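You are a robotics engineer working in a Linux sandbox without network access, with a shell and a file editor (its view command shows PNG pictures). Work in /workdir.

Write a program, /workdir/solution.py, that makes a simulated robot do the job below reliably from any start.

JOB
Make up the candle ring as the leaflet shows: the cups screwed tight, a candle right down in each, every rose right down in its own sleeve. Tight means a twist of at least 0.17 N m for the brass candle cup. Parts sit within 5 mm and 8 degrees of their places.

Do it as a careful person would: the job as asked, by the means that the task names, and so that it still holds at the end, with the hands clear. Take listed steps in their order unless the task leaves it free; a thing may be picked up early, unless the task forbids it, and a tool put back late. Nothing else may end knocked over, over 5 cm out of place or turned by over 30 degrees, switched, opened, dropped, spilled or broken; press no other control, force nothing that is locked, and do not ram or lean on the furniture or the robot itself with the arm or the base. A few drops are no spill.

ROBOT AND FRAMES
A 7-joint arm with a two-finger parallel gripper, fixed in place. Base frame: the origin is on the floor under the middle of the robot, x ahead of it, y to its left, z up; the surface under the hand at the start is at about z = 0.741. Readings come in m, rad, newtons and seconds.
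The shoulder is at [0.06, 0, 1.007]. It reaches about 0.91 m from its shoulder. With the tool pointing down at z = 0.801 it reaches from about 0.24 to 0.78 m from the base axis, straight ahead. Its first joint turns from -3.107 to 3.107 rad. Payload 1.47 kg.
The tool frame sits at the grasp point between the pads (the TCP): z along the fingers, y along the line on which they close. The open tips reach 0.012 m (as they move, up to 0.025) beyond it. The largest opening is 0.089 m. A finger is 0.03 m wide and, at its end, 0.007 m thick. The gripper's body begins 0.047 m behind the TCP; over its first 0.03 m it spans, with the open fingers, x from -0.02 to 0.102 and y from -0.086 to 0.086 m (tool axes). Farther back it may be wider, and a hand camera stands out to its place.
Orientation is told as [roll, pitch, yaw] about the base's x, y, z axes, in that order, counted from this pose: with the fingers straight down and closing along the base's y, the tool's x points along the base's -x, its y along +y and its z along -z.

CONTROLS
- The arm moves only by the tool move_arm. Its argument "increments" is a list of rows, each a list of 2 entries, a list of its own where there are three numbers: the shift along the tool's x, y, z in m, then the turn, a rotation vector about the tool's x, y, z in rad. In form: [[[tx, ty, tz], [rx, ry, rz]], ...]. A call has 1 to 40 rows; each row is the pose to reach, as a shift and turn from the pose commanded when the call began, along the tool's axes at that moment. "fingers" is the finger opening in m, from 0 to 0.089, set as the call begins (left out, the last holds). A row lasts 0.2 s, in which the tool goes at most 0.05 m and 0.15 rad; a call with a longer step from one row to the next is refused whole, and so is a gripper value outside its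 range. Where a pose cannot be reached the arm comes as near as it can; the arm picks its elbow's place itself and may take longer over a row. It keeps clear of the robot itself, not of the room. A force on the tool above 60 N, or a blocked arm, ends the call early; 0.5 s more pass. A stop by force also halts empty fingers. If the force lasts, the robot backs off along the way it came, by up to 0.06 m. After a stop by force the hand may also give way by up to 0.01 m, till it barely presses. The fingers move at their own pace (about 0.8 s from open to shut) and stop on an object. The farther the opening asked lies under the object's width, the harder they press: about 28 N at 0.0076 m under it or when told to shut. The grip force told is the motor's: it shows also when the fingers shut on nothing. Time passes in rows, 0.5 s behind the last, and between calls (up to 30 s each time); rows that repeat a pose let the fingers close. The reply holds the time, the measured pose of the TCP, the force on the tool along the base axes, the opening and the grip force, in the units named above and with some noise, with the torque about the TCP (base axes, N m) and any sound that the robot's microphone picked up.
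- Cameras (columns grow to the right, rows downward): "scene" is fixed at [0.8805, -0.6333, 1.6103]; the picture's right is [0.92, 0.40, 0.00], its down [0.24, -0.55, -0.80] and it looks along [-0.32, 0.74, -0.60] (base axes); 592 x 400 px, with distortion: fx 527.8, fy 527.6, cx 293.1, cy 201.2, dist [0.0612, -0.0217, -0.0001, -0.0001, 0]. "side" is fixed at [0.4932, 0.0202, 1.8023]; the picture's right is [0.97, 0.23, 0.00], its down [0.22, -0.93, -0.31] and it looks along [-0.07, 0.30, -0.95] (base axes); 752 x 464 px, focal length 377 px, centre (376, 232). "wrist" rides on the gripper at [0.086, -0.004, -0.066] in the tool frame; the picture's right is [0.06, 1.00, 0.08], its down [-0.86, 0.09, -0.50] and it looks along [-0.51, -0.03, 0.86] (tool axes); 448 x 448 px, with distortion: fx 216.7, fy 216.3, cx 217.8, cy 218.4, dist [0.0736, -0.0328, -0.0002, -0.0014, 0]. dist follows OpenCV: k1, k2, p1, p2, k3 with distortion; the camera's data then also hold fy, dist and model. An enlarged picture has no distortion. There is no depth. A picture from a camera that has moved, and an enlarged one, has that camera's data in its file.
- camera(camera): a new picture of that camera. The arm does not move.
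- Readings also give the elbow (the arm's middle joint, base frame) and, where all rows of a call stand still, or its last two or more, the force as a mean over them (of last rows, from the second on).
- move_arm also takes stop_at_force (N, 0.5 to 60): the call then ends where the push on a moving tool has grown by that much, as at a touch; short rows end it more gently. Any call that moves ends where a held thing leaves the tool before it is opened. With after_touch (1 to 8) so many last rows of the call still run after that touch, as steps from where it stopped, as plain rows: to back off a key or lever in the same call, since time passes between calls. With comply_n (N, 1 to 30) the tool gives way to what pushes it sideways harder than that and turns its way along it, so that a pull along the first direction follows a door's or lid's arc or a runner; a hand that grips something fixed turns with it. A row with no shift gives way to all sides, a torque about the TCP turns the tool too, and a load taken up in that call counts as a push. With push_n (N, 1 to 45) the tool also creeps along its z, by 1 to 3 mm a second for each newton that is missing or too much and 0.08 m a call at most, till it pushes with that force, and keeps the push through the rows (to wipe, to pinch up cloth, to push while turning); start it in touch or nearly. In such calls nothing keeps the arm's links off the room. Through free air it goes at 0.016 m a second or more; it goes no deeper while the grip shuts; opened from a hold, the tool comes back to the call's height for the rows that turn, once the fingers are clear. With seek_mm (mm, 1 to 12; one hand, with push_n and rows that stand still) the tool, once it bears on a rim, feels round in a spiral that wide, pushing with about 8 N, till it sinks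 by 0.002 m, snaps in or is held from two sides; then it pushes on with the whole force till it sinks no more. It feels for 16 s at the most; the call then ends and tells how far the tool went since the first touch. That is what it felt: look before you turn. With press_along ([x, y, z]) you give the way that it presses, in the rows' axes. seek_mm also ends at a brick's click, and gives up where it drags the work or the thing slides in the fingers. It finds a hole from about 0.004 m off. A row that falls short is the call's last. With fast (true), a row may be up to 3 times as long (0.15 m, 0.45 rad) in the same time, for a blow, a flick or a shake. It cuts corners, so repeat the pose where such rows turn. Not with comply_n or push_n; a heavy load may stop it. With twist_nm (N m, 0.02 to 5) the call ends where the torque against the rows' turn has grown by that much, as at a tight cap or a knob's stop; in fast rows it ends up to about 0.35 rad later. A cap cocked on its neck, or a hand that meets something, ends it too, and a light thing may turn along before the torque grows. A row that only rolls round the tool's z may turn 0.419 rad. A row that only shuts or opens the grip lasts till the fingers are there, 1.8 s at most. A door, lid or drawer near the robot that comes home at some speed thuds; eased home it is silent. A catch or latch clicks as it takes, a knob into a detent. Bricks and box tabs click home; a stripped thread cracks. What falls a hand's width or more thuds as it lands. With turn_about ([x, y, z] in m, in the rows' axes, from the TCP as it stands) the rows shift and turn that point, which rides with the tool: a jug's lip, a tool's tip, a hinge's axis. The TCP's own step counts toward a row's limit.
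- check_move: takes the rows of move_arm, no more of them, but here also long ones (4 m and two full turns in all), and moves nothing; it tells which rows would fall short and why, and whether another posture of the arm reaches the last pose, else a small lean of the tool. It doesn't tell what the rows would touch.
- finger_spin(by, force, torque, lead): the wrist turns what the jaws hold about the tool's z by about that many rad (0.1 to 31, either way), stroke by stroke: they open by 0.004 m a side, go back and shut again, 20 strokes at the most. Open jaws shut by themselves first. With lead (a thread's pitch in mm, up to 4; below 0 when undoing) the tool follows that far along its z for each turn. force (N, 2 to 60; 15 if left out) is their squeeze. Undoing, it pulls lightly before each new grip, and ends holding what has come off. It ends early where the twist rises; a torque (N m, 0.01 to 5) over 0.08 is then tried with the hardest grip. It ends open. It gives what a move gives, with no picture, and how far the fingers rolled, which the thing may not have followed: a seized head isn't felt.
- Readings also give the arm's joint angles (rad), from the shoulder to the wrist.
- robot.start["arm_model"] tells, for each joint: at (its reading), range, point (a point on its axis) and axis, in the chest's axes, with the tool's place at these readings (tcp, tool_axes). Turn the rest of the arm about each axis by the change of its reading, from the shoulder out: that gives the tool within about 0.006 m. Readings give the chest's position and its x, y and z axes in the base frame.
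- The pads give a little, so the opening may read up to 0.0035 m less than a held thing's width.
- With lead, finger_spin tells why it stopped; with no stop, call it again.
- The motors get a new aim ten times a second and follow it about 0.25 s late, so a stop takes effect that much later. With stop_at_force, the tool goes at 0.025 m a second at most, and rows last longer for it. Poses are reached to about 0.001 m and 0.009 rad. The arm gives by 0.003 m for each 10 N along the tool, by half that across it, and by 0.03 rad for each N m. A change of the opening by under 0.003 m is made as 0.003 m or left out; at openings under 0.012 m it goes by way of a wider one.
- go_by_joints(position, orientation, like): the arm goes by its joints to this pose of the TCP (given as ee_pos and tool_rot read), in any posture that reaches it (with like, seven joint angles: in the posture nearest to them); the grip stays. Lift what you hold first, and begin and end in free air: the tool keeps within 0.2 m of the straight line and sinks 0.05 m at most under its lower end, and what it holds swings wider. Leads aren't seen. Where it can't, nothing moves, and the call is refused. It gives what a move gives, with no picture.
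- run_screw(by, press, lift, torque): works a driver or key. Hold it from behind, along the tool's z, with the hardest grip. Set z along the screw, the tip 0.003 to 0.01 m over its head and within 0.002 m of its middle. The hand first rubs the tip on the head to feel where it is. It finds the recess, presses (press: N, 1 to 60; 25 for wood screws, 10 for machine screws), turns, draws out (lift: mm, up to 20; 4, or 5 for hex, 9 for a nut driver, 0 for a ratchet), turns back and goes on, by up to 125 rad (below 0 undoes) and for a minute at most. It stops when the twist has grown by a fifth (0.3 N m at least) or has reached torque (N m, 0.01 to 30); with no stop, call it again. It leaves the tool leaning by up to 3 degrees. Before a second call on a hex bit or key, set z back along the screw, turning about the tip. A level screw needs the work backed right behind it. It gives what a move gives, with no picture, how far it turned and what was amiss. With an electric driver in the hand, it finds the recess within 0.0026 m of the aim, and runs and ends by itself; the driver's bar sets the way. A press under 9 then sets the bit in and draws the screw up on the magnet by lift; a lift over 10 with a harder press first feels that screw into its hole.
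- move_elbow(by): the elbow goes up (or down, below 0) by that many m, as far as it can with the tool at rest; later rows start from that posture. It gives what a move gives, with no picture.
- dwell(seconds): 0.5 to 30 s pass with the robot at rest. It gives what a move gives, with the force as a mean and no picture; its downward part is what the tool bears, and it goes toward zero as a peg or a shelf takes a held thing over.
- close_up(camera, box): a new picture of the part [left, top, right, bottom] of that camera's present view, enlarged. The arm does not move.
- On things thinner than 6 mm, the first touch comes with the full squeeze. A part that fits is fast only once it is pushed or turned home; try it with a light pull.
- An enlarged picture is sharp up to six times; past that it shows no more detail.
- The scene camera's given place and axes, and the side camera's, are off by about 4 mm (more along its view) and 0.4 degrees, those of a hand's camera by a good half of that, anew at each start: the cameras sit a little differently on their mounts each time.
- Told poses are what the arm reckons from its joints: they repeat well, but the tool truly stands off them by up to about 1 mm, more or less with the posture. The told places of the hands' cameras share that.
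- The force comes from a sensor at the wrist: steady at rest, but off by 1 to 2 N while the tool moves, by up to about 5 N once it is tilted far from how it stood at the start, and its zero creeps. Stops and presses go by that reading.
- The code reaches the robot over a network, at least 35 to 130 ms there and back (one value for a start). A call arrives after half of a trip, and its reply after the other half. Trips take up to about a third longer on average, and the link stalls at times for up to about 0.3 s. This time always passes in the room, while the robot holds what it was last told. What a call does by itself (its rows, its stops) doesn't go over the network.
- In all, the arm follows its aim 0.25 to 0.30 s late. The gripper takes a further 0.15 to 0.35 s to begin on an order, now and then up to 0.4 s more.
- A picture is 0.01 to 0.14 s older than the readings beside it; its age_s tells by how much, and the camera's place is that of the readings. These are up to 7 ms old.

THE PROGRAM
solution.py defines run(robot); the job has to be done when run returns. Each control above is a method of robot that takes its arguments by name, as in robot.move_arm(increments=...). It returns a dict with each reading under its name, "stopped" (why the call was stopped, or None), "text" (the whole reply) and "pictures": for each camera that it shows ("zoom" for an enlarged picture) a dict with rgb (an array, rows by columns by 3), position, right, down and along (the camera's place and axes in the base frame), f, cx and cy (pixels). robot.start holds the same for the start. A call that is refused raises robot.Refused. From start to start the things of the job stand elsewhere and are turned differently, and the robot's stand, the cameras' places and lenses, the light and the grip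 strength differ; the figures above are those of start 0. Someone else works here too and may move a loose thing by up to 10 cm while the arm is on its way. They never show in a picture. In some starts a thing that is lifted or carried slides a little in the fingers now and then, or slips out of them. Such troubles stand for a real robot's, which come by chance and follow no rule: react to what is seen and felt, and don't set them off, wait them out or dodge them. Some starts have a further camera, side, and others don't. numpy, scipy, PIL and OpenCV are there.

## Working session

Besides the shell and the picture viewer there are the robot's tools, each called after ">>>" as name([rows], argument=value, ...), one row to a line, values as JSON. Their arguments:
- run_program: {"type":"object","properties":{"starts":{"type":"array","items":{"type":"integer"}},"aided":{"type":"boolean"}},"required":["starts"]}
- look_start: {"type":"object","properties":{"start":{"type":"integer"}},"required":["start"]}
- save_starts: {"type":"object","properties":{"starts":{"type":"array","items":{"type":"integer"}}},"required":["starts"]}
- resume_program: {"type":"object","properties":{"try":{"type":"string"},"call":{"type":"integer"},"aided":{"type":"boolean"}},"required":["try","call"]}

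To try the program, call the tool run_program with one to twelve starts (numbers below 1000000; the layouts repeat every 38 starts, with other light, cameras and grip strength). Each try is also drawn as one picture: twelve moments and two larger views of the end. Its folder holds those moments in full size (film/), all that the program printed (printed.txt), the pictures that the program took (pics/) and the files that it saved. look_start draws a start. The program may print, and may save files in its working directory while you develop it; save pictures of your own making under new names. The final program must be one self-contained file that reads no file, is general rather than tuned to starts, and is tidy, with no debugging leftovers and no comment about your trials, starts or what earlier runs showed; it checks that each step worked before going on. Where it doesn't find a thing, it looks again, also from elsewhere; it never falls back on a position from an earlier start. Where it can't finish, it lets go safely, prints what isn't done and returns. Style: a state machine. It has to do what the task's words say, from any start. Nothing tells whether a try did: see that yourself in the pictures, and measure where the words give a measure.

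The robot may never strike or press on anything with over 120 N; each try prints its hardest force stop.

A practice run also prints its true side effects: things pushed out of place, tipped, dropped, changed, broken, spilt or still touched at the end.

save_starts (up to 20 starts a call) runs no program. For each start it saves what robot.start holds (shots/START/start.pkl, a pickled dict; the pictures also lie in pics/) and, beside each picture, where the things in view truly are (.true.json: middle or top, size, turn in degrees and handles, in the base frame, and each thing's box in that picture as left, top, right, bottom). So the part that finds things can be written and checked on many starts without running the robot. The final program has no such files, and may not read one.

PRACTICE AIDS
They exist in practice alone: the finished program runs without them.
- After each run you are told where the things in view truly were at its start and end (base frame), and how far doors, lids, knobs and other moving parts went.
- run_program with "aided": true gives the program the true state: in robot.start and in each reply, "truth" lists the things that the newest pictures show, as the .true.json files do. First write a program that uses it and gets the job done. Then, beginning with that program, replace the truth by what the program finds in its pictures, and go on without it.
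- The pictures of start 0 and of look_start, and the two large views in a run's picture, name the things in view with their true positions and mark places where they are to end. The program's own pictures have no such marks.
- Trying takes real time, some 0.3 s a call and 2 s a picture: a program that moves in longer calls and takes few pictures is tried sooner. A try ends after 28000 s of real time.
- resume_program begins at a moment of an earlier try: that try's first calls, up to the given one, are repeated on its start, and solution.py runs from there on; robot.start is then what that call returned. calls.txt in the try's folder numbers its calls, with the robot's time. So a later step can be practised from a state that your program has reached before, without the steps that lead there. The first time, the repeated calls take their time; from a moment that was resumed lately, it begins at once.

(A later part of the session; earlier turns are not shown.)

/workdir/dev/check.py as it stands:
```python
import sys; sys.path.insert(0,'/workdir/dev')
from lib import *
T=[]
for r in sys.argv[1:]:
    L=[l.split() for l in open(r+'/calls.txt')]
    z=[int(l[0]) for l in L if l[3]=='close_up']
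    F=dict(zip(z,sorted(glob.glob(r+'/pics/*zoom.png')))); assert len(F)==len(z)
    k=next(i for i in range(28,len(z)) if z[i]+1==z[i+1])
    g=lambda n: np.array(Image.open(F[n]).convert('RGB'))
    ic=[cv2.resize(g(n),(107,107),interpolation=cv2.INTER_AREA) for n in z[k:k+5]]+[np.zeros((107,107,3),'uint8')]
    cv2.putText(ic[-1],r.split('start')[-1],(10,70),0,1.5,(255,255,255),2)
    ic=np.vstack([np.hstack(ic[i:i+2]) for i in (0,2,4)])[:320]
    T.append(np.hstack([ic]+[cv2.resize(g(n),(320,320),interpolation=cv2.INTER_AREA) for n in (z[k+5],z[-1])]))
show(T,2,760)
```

>>> run_program(starts=[39,45,47,51,52,53,54,55,56,62])

```text
start 39: the program ran to its end; ended at 1104 s after 742 calls; force stops 0; side effects: none; picture: runs/033_start39/film.png
truly, at the start (base frame, m): 
truly, at the end (base frame, m): vine candle ring middle [0.474, 0.27, 0.837], turned -49.0 degrees; cream taper candle middle [0.498, 0.154, 0.931], turned 0.0 degrees; cream taper candle middle [0.566, 0.35, 0.931], turned 72.0 degrees; cream taper candle middle [0.363, 0.312, 0.931], turned 155.0 degrees; pink rose pick middle [0.595, 0.273, 0.882], turned 19.0 degrees; yellow rose pick middle [0.414, 0.375, 0.882], turned -42.0 degrees; purple rose pick middle [0.416, 0.167, 0.882], turned 60.0 degrees; purple rose pick middle [0.363, 0.228, 0.882], turned 130.0 degrees; yellow rose pick middle [0.568, 0.195, 0.882], turned 56.0 degrees; pink rose pick middle [0.496, 0.388, 0.882], turned -92.0 degrees; brass candle cup middle [0.566, 0.349, 0.875], turned -20.0 degrees; brass candle cup middle [0.497, 0.154, 0.875], turned 175.0 degrees; brass candle cup middle [0.362, 0.311, 0.875], turned 158.0 degrees; candle block middle [0.721, 0.104, 0.815], turned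 -64.0 degrees
A cup is tight at 0.48 N m.
A cup is tight at 0.51 N m.
A cup is tight at 0.48 N m.
pick: the purple rose is no longer where it was
The candle ring is made up.

start 45: the program ran to its end; ended at 1222 s after 759 calls; force stops 0; side effects: none; picture: runs/033_start45/film.png
truly, at the start (base frame, m): vine candle ring middle [0.588, 0.332, 0.72], turned -50.0 degrees; cream taper candle middle [0.734, 0.191, 0.748], turned 105.0 degrees; cream taper candle middle [0.733, 0.124, 0.748], turned 146.0 degrees; cream taper candle middle [0.732, 0.057, 0.748], turned 139.0 degrees; pink rose pick middle [0.472, 0.198, 0.717], turned 141.0 degrees; yellow rose pick middle [0.376, 0.277, 0.717], turned -34.0 degrees; purple rose pick middle [0.263, 0.555, 0.717], turned 65.0 degrees; purple rose pick middle [0.283, 0.388, 0.717], turned -38.0 degrees; yellow rose pick middle [0.463, 0.547, 0.717], turned -62.0 degrees; pink rose pick middle [0.431, 0.622, 0.717], turned 59.0 degrees; brass candle cup middle [0.547, 0.087, 0.705], turned -18.0 degrees; brass candle cup middle [0.659, 0.034, 0.705], turned -65.0 degrees; brass candle cup middle [0.674, -0.098, 0.705], turned -157.0 degrees; rose pick block middle [0.354, 0.473, 0.701], turned -26.0 degrees
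truly, at the end (base frame, m): vine candle ring middle [0.587, 0.331, 0.72], turned -50.0 degrees; cream taper candle middle [0.5, 0.364, 0.801], turned 136.0 degrees; cream taper candle middle [0.659, 0.392, 0.801], turned 176.0 degrees; cream taper candle middle [0.604, 0.24, 0.801], turned 153.0 degrees; pink rose pick middle [0.682, 0.332, 0.759], turned -98.0 degrees; yellow rose pick middle [0.541, 0.412, 0.759], turned 71.0 degrees; purple rose pick middle [0.5, 0.3, 0.759], turned 5.0 degrees; purple rose pick middle [0.541, 0.251, 0.759], turned -68.0 degrees; yellow rose pick middle [0.659, 0.271, 0.759], turned -77.0 degrees; pink rose pick middle [0.603, 0.424, 0.759], turned 29.0 degrees; brass candle cup middle [0.604, 0.24, 0.753], turned 56.0 degrees; brass candle cup middle [0.659, 0.392, 0.753], turned 131.0 degrees; brass candle cup middle [0.5, 0.363, 0.753], turned -51.0 degrees; candle block middle [0.733, 0.124, 0.701], turned -91.0 degrees; rose pick block middle [0.354, 0.473, 0.701], turned -26.0 degrees
A cup is tight at 0.29 N m.
A cup is tight at 0.29 N m.
A cup is tight at 0.29 N m.
The candle ring is made up.

start 47: the program ran to its end; ended at 1350 s after 899 calls; force stops 0; side effects: none; picture: runs/033_start47/film.png
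truly, at the start (base frame, m): vine candle ring middle [0.527, 0.04, 0.776], turned 93.0 degrees; cream taper candle middle [0.712, -0.152, 0.808], turned 155.0 degrees; cream taper candle middle [0.696, -0.225, 0.808], turned 117.0 degrees; cream taper candle middle [0.68, -0.298, 0.808], turned -80.0 degrees; pink rose pick middle [0.362, 0.274, 0.773], turned -5.0 degrees; yellow rose pick middle [0.632, 0.437, 0.773], turned 158.0 degrees; purple rose pick middle [0.35, 0.486, 0.773], turned -179.0 degrees; purple rose pick middle [0.354, 0.39, 0.773], turned 161.0 degrees; yellow rose pick middle [0.421, 0.26, 0.779], turned 168.0 degrees; pink rose pick middle [0.593, 0.259, 0.773], turned 40.0 degrees; brass candle cup middle [0.469, -0.162, 0.759], turned 61.0 degrees; brass candle cup middle [0.451, -0.236, 0.759], turned 47.0 degrees; brass candle cup middle [0.6, -0.499, 0.759], turned -18.0 degrees; candle block middle [0.696, -0.225, 0.756], turned -102.0 degrees
truly, at the end (base frame, m): vine candle ring middle [0.526, 0.039, 0.776], turned 93.0 degrees; cream taper candle middle [0.572, 0.132, 0.867], turned -175.0 degrees; cream taper candle middle [0.421, 0.034, 0.867], turned 147.0 degrees; cream taper candle middle [0.582, -0.048, 0.867], turned -64.0 degrees; pink rose pick middle [0.449, -0.031, 0.82], turned 135.0 degrees; yellow rose pick middle [0.511, -0.065, 0.82], turned -29.0 degrees; purple rose pick middle [0.625, 0.01, 0.82], turned 105.0 degrees; purple rose pick middle [0.621, 0.081, 0.82], turned -124.0 degrees; yellow rose pick middle [0.502, 0.14, 0.82], turned 152.0 degrees; pink rose pick middle [0.441, 0.102, 0.82], turned 101.0 degrees; brass candle cup middle [0.42, 0.033, 0.813], turned -119.0 degrees; brass candle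 cup middle [0.572, 0.132, 0.813], turned -153.0 degrees; brass candle cup middle [0.582, -0.049, 0.813], turned -83.0 degrees; candle ring leaflet middle [0.873, -0.001, 0.87], turned -76.0 degrees; bath salts jar middle [0.728, 0.373, 0.794], turned -149.0 degrees; rose pick block middle [0.472, 0.333, 0.755], turned -95.0 degrees
pick: the cup slipped out of the fingers
A cup is tight at 0.31 N m.
A cup is tight at 0.32 N m.
A cup is tight at 0.30 N m.
pick: the pink rose is no longer where it was
The candle ring is made up.

start 51: the program ran to its end; ended at 1155 s after 784 calls; force stops 0; side effects: none; picture: runs/033_start51/film.png
truly, at the start (base frame, m): vine candle ring middle [0.349, 0.291, 0.688], turned -59.0 degrees; cream taper candle middle [0.52, 0.183, 0.717], turned 99.0 degrees; cream taper candle middle [0.569, 0.135, 0.717], turned 46.0 degrees; cream taper candle middle [0.617, 0.087, 0.717], turned -111.0 degrees; pink rose pick middle [-0.044, 0.458, 0.685], turned 63.0 degrees; yellow rose pick middle [0.144, 0.541, 0.685], turned -145.0 degrees; purple rose pick middle [0.034, 0.533, 0.685], turned -161.0 degrees; purple rose pick middle [0.285, 0.485, 0.685], turned 75.0 degrees; yellow rose pick middle [0.12, 0.315, 0.685], turned -38.0 degrees; pink rose pick middle [0.239, 0.54, 0.685], turned 129.0 degrees; brass candle cup middle [0.297, 0.127, 0.673], turned -114.0 degrees; brass candle cup middle [0.398, 0.06, 0.673], turned -65.0 degrees; brass candle cup middle [0.551, -0.02, 0.673], turned -61.0 degrees; rose pick block middle [0.138, 0.453, 0.668], turned -45.0 degrees; word block middle [0.104, 0.717, 0.718], turned 34.0 degrees
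truly, at the end (base frame, m): vine candle ring middle [0.349, 0.291, 0.688], turned -59.0 degrees; cream taper candle middle [0.352, 0.197, 0.772], turned 116.0 degrees; cream taper candle middle [0.432, 0.341, 0.772], turned 76.0 degrees; cream taper candle middle [0.267, 0.338, 0.772], turned -65.0 degrees; pink rose pick middle [0.444, 0.277, 0.728], turned -12.0 degrees; yellow rose pick middle [0.316, 0.38, 0.728], turned -160.0 degrees; purple rose pick middle [0.257, 0.272, 0.728], turned 139.0 degrees; purple rose pick middle [0.292, 0.217, 0.728], turned 45.0 degrees; yellow rose pick middle [0.414, 0.219, 0.728], turned -97.0 degrees; pink rose pick middle [0.381, 0.383, 0.728], turned 107.0 degrees; brass candle cup middle [0.432, 0.34, 0.722], turned -97.0 degrees; brass candle cup middle [0.267, 0.337, 0.722], turned -26.0 degrees; brass candle cup middle [0.352, 0.196, 0.722], turned -34.0 degrees; rose pick block middle [0.138, 0.453, 0.668], turned -45.0 degrees
A cup is tight at 0.30 N m.
A cup is tight at 0.31 N m.
pick: the cup slipped out of the fingers
A cup is tight at 0.32 N m.
The candle ring is made up.

start 52: the program ran to its end; ended at 1531 s after 965 calls; force stops 0; side effects: none; picture: runs/033_start52/film.png
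truly, at the start (base frame, m): 
truly, at the end (base frame, m): vine candle ring middle [0.295, 0.419, 0.79], turned -104.0 degrees; cream taper candle middle [0.391, 0.396, 0.887], turned 81.0 degrees; cream taper candle middle [0.27, 0.514, 0.887], turned -172.0 degrees; cream taper candle middle [0.228, 0.349, 0.887], turned -111.0 degrees; pink rose pick middle [0.353, 0.34, 0.836], turned 179.0 degrees; purple rose pick middle [0.336, 0.51, 0.836], turned 91.0 degrees; yellow rose pick middle [0.199, 0.409, 0.836], turned -91.0 degrees; yellow rose pick middle [0.216, 0.474, 0.836], turned 47.0 degrees; purple rose pick middle [0.29, 0.322, 0.836], turned 74.0 degrees; pink rose pick middle [0.384, 0.463, 0.836], turned -167.0 degrees; brass candle cup middle [0.228, 0.349, 0.829], turned -56.0 degrees; brass candle cup middle [0.392, 0.395, 0.829], turned 5.0 degrees; brass candle cup middle [0.269, 0.514, 0.829], turned 143.0 degrees; candle ring leaflet middle [0.426, 0.716, 0.89], turned -27.0 degrees; candle block middle [0.571, 0.289, 0.767], turned -37.0 degrees
A cup is tight at 0.35 N m.
A cup is tight at 0.37 N m.
A cup is tight at 0.33 N m.
The candle ring is made up.

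start 53: the program ran to its end; ended at 1303 s after 801 calls; force stops 0; side effects: none; picture: runs/033_start53/film.png
truly, at the start (base frame, m): vine candle ring middle [0.511, -0.093, 0.794], turned -163.0 degrees; cream taper candle middle [0.585, -0.293, 0.828], turned 88.0 degrees; cream taper candle middle [0.638, -0.339, 0.828], turned 133.0 degrees; cream taper candle middle [0.69, -0.386, 0.828], turned -94.0 degrees; pink rose pick middle [0.333, -0.122, 0.774], turned 161.0 degrees; purple rose pick middle [0.287, 0.361, 0.774], turned -119.0 degrees; yellow rose pick middle [0.287, 0.23, 0.774], turned 139.0 degrees; yellow rose pick middle [0.327, -0.226, 0.774], turned 87.0 degrees; purple rose pick middle [0.604, 0.14, 0.774], turned 103.0 degrees; pink rose pick middle [0.499, 0.333, 0.774], turned -134.0 degrees; brass candle cup middle [0.413, -0.322, 0.775], turned 66.0 degrees; brass candle cup middle [0.514, -0.365, 0.775], turned -97.0 degrees; brass candle cup middle [0.451, -0.523, 0.775], turned -5.0 degrees; rose pick block middle [0.405, 0.167, 0.77], turned -109.0 degrees; candle ring leaflet middle [0.852, -0.171, 0.879], turned -81.0 degrees
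truly, at the end (base frame, m): vine candle ring middle [0.511, -0.093, 0.794], turned -163.0 degrees; cream taper candle middle [0.416, -0.073, 0.893], turned 104.0 degrees; cream taper candle middle [0.541, -0.188, 0.893], turned 147.0 degrees; cream taper candle middle [0.577, -0.022, 0.893], turned 71.0 degrees; pink rose pick middle [0.594, -0.148, 0.841], turned 45.0 degrees; purple rose pick middle [0.425, -0.139, 0.841], turned 0.0 degrees; yellow rose pick middle [0.45, -0.017, 0.841], turned -29.0 degrees; yellow rose pick middle [0.516, 0.003, 0.841], turned -30.0 degrees; purple rose pick middle [0.609, -0.081, 0.841], turned -1.0 degrees; pink rose pick middle [0.474, -0.185, 0.841], turned -57.0 degrees; brass candle cup middle [0.416, -0.073, 0.834], turned -7.0 degrees; brass candle cup middle [0.54, -0.188, 0.834], turned 174.0 degrees; brass candle cup middle [0.577, -0.023, 0.834], turned -64.0 degrees; rose pick block middle [0.405, 0.167, 0.77], turned -109.0 degrees
A cup is tight at 0.29 N m.
A cup is tight at 0.30 N m.
A cup is tight at 0.40 N m.
The candle ring is made up.

start 54: the program ran to its end; ended at 1154 s after 749 calls; force stops 0; side effects: none; picture: runs/033_start54/film.png
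truly, at the start (base frame, m): vine candle ring middle [0.456, 0.096, 0.849], turned -84.0 degrees; cream taper candle middle [0.543, -0.121, 0.884], turned -170.0 degrees; cream taper candle middle [0.586, -0.189, 0.884], turned -90.0 degrees; cream taper candle middle [0.629, -0.257, 0.884], turned -156.0 degrees; pink rose pick middle [0.576, 0.372, 0.845], turned 106.0 degrees; yellow rose pick middle [0.578, 0.441, 0.845], turned -78.0 degrees; purple rose pick middle [0.176, 0.444, 0.845], turned 28.0 degrees; purple rose pick middle [0.411, 0.449, 0.845], turned -81.0 degrees; yellow rose pick middle [0.575, 0.559, 0.845], turned -155.0 degrees; pink rose pick middle [0.182, 0.526, 0.845], turned 103.0 degrees; brass candle cup middle [0.437, -0.138, 0.83], turned -161.0 degrees; brass candle cup middle [0.47, -0.203, 0.83], turned 23.0 degrees; brass candle cup middle [0.51, -0.265, 0.83], turned -94.0 degrees; rose pick block middle [0.337, 0.407, 0.825], turned -72.0 degrees
truly, at the end (base frame, m): vine candle ring middle [0.455, 0.094, 0.849], turned -84.0 degrees; cream taper candle middle [0.413, -0.008, 0.95], turned -155.0 degrees; cream taper candle middle [0.569, 0.107, 0.95], turned -60.0 degrees; cream taper candle middle [0.391, 0.185, 0.95], turned -96.0 degrees; pink rose pick middle [0.551, 0.032, 0.897], turned 136.0 degrees; yellow rose pick middle [0.489, -0.013, 0.897], turned 42.0 degrees; purple rose pick middle [0.357, 0.045, 0.897], turned -46.0 degrees; purple rose pick middle [0.348, 0.121, 0.897], turned -36.0 degrees; yellow rose pick middle [0.464, 0.207, 0.897], turned 86.0 degrees; pink rose pick middle [0.535, 0.176, 0.897], turned 58.0 degrees; brass candle cup middle [0.412, -0.008, 0.89], turned -128.0 degrees; brass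 candle cup middle [0.569, 0.107, 0.89], turned 87.0 degrees; brass candle cup middle [0.39, 0.185, 0.89], turned -17.0 degrees; candle ring leaflet middle [0.808, 0.221, 0.951], turned -71.0 degrees; rose pick block middle [0.337, 0.407, 0.825], turned -72.0 degrees
A cup is tight at 0.46 N m.
A cup is tight at 0.34 N m.
A cup is tight at 0.32 N m.
The candle ring is made up.

start 55: the program ran to its end; ended at 1000 s after 688 calls; force stops 0; side effects: none; picture: runs/033_start55/film.png
truly, at the start (base frame, m): vine candle ring middle [0.411, 0.341, 0.645], turned 17.0 degrees; cream taper candle middle [0.589, 0.149, 0.675], turned -169.0 degrees; cream taper candle middle [0.621, 0.085, 0.675], turned 133.0 degrees; cream taper candle middle [0.653, 0.021, 0.675], turned -122.0 degrees; pink rose pick middle [0.319, 0.551, 0.642], turned 115.0 degrees; yellow rose pick middle [0.074, 0.452, 0.642], turned -126.0 degrees; purple rose pick middle [0.352, 0.634, 0.642], turned -72.0 degrees; purple rose pick middle [0.129, 0.606, 0.638], turned -157.0 degrees; yellow rose pick middle [0.267, 0.653, 0.642], turned -98.0 degrees; pink rose pick middle [0.149, 0.359, 0.642], turned 148.0 degrees; brass candle cup middle [0.393, 0.056, 0.629], turned 101.0 degrees; brass candle cup middle [0.474, 0.013, 0.629], turned -47.0 degrees; brass candle cup middle [0.576, -0.089, 0.629], turned 77.0 degrees; candle ring leaflet middle [0.658, 0.493, 0.728], turned -59.0 degrees; candle block middle [0.621, 0.085, 0.625], turned -64.0 degrees
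truly, at the end (base frame, m): vine candle ring middle [0.411, 0.34, 0.645], turned 17.0 degrees; cream taper candle middle [0.509, 0.319, 0.732], turned -154.0 degrees; cream taper candle middle [0.381, 0.438, 0.732], turned 178.0 degrees; cream taper candle middle [0.342, 0.269, 0.732], turned -76.0 degrees; pink rose pick middle [0.327, 0.397, 0.687], turned 176.0 degrees; yellow rose pick middle [0.5, 0.388, 0.687], turned 114.0 degrees; purple rose pick middle [0.47, 0.262, 0.687], turned 18.0 degrees; purple rose pick middle [0.405, 0.242, 0.687], turned -124.0 degrees; yellow rose pick middle [0.31, 0.33, 0.687], turned -98.0 degrees; pink rose pick middle [0.45, 0.435, 0.687], turned 91.0 degrees; brass candle cup middle [0.342, 0.268, 0.68], turned -74.0 degrees; brass candle cup middle [0.381, 0.437, 0.68], turned 153.0 degrees; brass candle cup middle [0.508, 0.319, 0.68], turned -83.0 degrees; candle ring leaflet middle [0.658, 0.493, 0.728], turned -59.0 degrees; rose pick block middle [0.19, 0.503, 0.624], turned -52.0 degrees
A cup is tight at 0.33 N m.
A cup is tight at 0.34 N m.
A cup is tight at 0.46 N m.
The candle ring is made up.

start 56: the program ran to its end; ended at 1333 s after 862 calls; force stops 0; side effects: none; picture: runs/033_start56/film.png
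truly, at the start (base frame, m): vine candle ring middle [0.452, -0.141, 0.766], turned -76.0 degrees; cream taper candle middle [0.568, -0.353, 0.799], turned -110.0 degrees; cream taper candle middle [0.59, -0.423, 0.799], turned 1.0 degrees; cream taper candle middle [0.611, -0.492, 0.799], turned 84.0 degrees; pink rose pick middle [0.44, 0.342, 0.748], turned -146.0 degrees; yellow rose pick middle [0.485, 0.06, 0.748], turned 10.0 degrees; purple rose pick middle [0.291, 0.147, 0.748], turned -90.0 degrees; purple rose pick middle [0.61, 0.23, 0.748], turned -8.0 degrees; yellow rose pick middle [0.344, 0.33, 0.748], turned -153.0 degrees; pink rose pick middle [0.555, 0.119, 0.748], turned 23.0 degrees; brass candle cup middle [0.295, -0.315, 0.748], turned -103.0 degrees; brass candle cup middle [0.392, -0.43, 0.748], turned -83.0 degrees; brass candle cup middle [0.272, -0.408, 0.748], turned -100.0 degrees; rose pick block middle [0.404, 0.154, 0.743], turned 78.0 degrees
truly, at the end (base frame, m): vine candle ring middle [0.451, -0.141, 0.766], turned -76.0 degrees; cream taper candle middle [0.424, -0.239, 0.861], turned -109.0 degrees; cream taper candle middle [0.552, -0.116, 0.861], turned 31.0 degrees; cream taper candle middle [0.382, -0.067, 0.861], turned -111.0 degrees; pink rose pick middle [0.513, -0.059, 0.811], turned -46.0 degrees; yellow rose pick middle [0.446, -0.04, 0.811], turned 38.0 degrees; purple rose pick middle [0.351, -0.13, 0.811], turned -14.0 degrees; purple rose pick middle [0.368, -0.198, 0.811], turned -135.0 degrees; yellow rose pick middle [0.494, -0.234, 0.811], turned 179.0 degrees; pink rose pick middle [0.545, -0.186, 0.811], turned -46.0 degrees; brass candle cup middle [0.424, -0.238, 0.804], turned 27.0 degrees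; brass candle cup middle [0.382, -0.067, 0.804], turned 79.0 degrees; brass candle cup middle [0.551, -0.117, 0.804], turned 61.0 degrees; candle ring leaflet middle [0.749, -0.127, 0.863], turned -94.0 degrees; candle block middle [0.589, -0.423, 0.744], turned -73.0 degrees; boxwood topiary middle [0.775, -0.458, 0.793], turned -55.0 degrees
A cup is tight at 0.37 N m.
A cup is tight at 0.29 N m.
A cup is tight at 0.36 N m.
The candle ring is made up.

start 62: the program ran to its end; ended at 1265 s after 842 calls; force stops 0; side effects: none; picture: runs/033_start62/film.png
truly, at the start (base frame, m): vine candle ring middle [0.476, 0.204, 0.817], turned -149.0 degrees; cream taper candle middle [0.721, 0.086, 0.852], turned -126.0 degrees; cream taper candle middle [0.735, 0.017, 0.852], turned 170.0 degrees; cream taper candle middle [0.749, -0.053, 0.852], turned -180.0 degrees; pink rose pick middle [0.311, 0.507, 0.809], turned -102.0 degrees; yellow rose pick middle [0.299, 0.588, 0.797], turned -148.0 degrees; purple rose pick middle [0.186, 0.355, 0.797], turned 124.0 degrees; purple rose pick middle [0.434, 0.472, 0.797], turned 67.0 degrees; yellow rose pick middle [0.156, 0.491, 0.797], turned -21.0 degrees; pink rose pick middle [0.253, 0.295, 0.797], turned 58.0 degrees; brass candle cup middle [0.57, 0.034, 0.798], turned 1.0 degrees; brass candle cup middle [0.497, -0.031, 0.798], turned -43.0 degrees; brass candle cup middle [0.568, -0.122, 0.798], turned 77.0 degrees; rose pick block middle [0.295, 0.414, 0.793], turned -54.0 degrees; candle ring leaflet middle [0.665, 0.489, 0.926], turned -44.0 degrees
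truly, at the end (base frame, m): vine candle ring middle [0.478, 0.203, 0.817], turned -149.0 degrees; cream taper candle middle [0.379, 0.201, 0.918], turned -96.0 degrees; cream taper candle middle [0.53, 0.117, 0.918], turned -169.0 degrees; cream taper candle middle [0.527, 0.289, 0.918], turned -150.0 degrees; pink rose pick middle [0.462, 0.102, 0.865], turned -61.0 degrees; yellow rose pick middle [0.403, 0.136, 0.865], turned 60.0 degrees; purple rose pick middle [0.459, 0.299, 0.865], turned 9.0 degrees; purple rose pick middle [0.4, 0.264, 0.865], turned -60.0 degrees; yellow rose pick middle [0.573, 0.237, 0.865], turned 44.0 degrees; pink rose pick middle [0.573, 0.17, 0.865], turned -22.0 degrees; brass candle cup middle [0.529, 0.116, 0.857], turned 152.0 degrees; brass candle cup middle [0.379, 0.201, 0.857], turned 122.0 degrees; brass candle cup middle [0.527, 0.289, 0.857], turned -101.0 degrees; candle block middle [0.735, 0.017, 0.794], turned -79.0 degrees
A cup is tight at 0.49 N m.
A cup is tight at 0.35 N m.
A cup is tight at 0.29 N m.
The candle ring is made up.
```

```bash
cd /workdir && sed -i "s#sorted(glob.glob(r+'/pics/\*zoom.png'))#sorted(glob.glob(r+'/pics/*zoom.png'),key=lambda f:int(f.split('/')[-1].split('_')[0]))#; s/show(T,2,760)/show(T,2,620)/" dev/check.py && python dev/check.py runs/033_start* && cmp solution.py old/final_033.py && echo same
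```

```text
same
```

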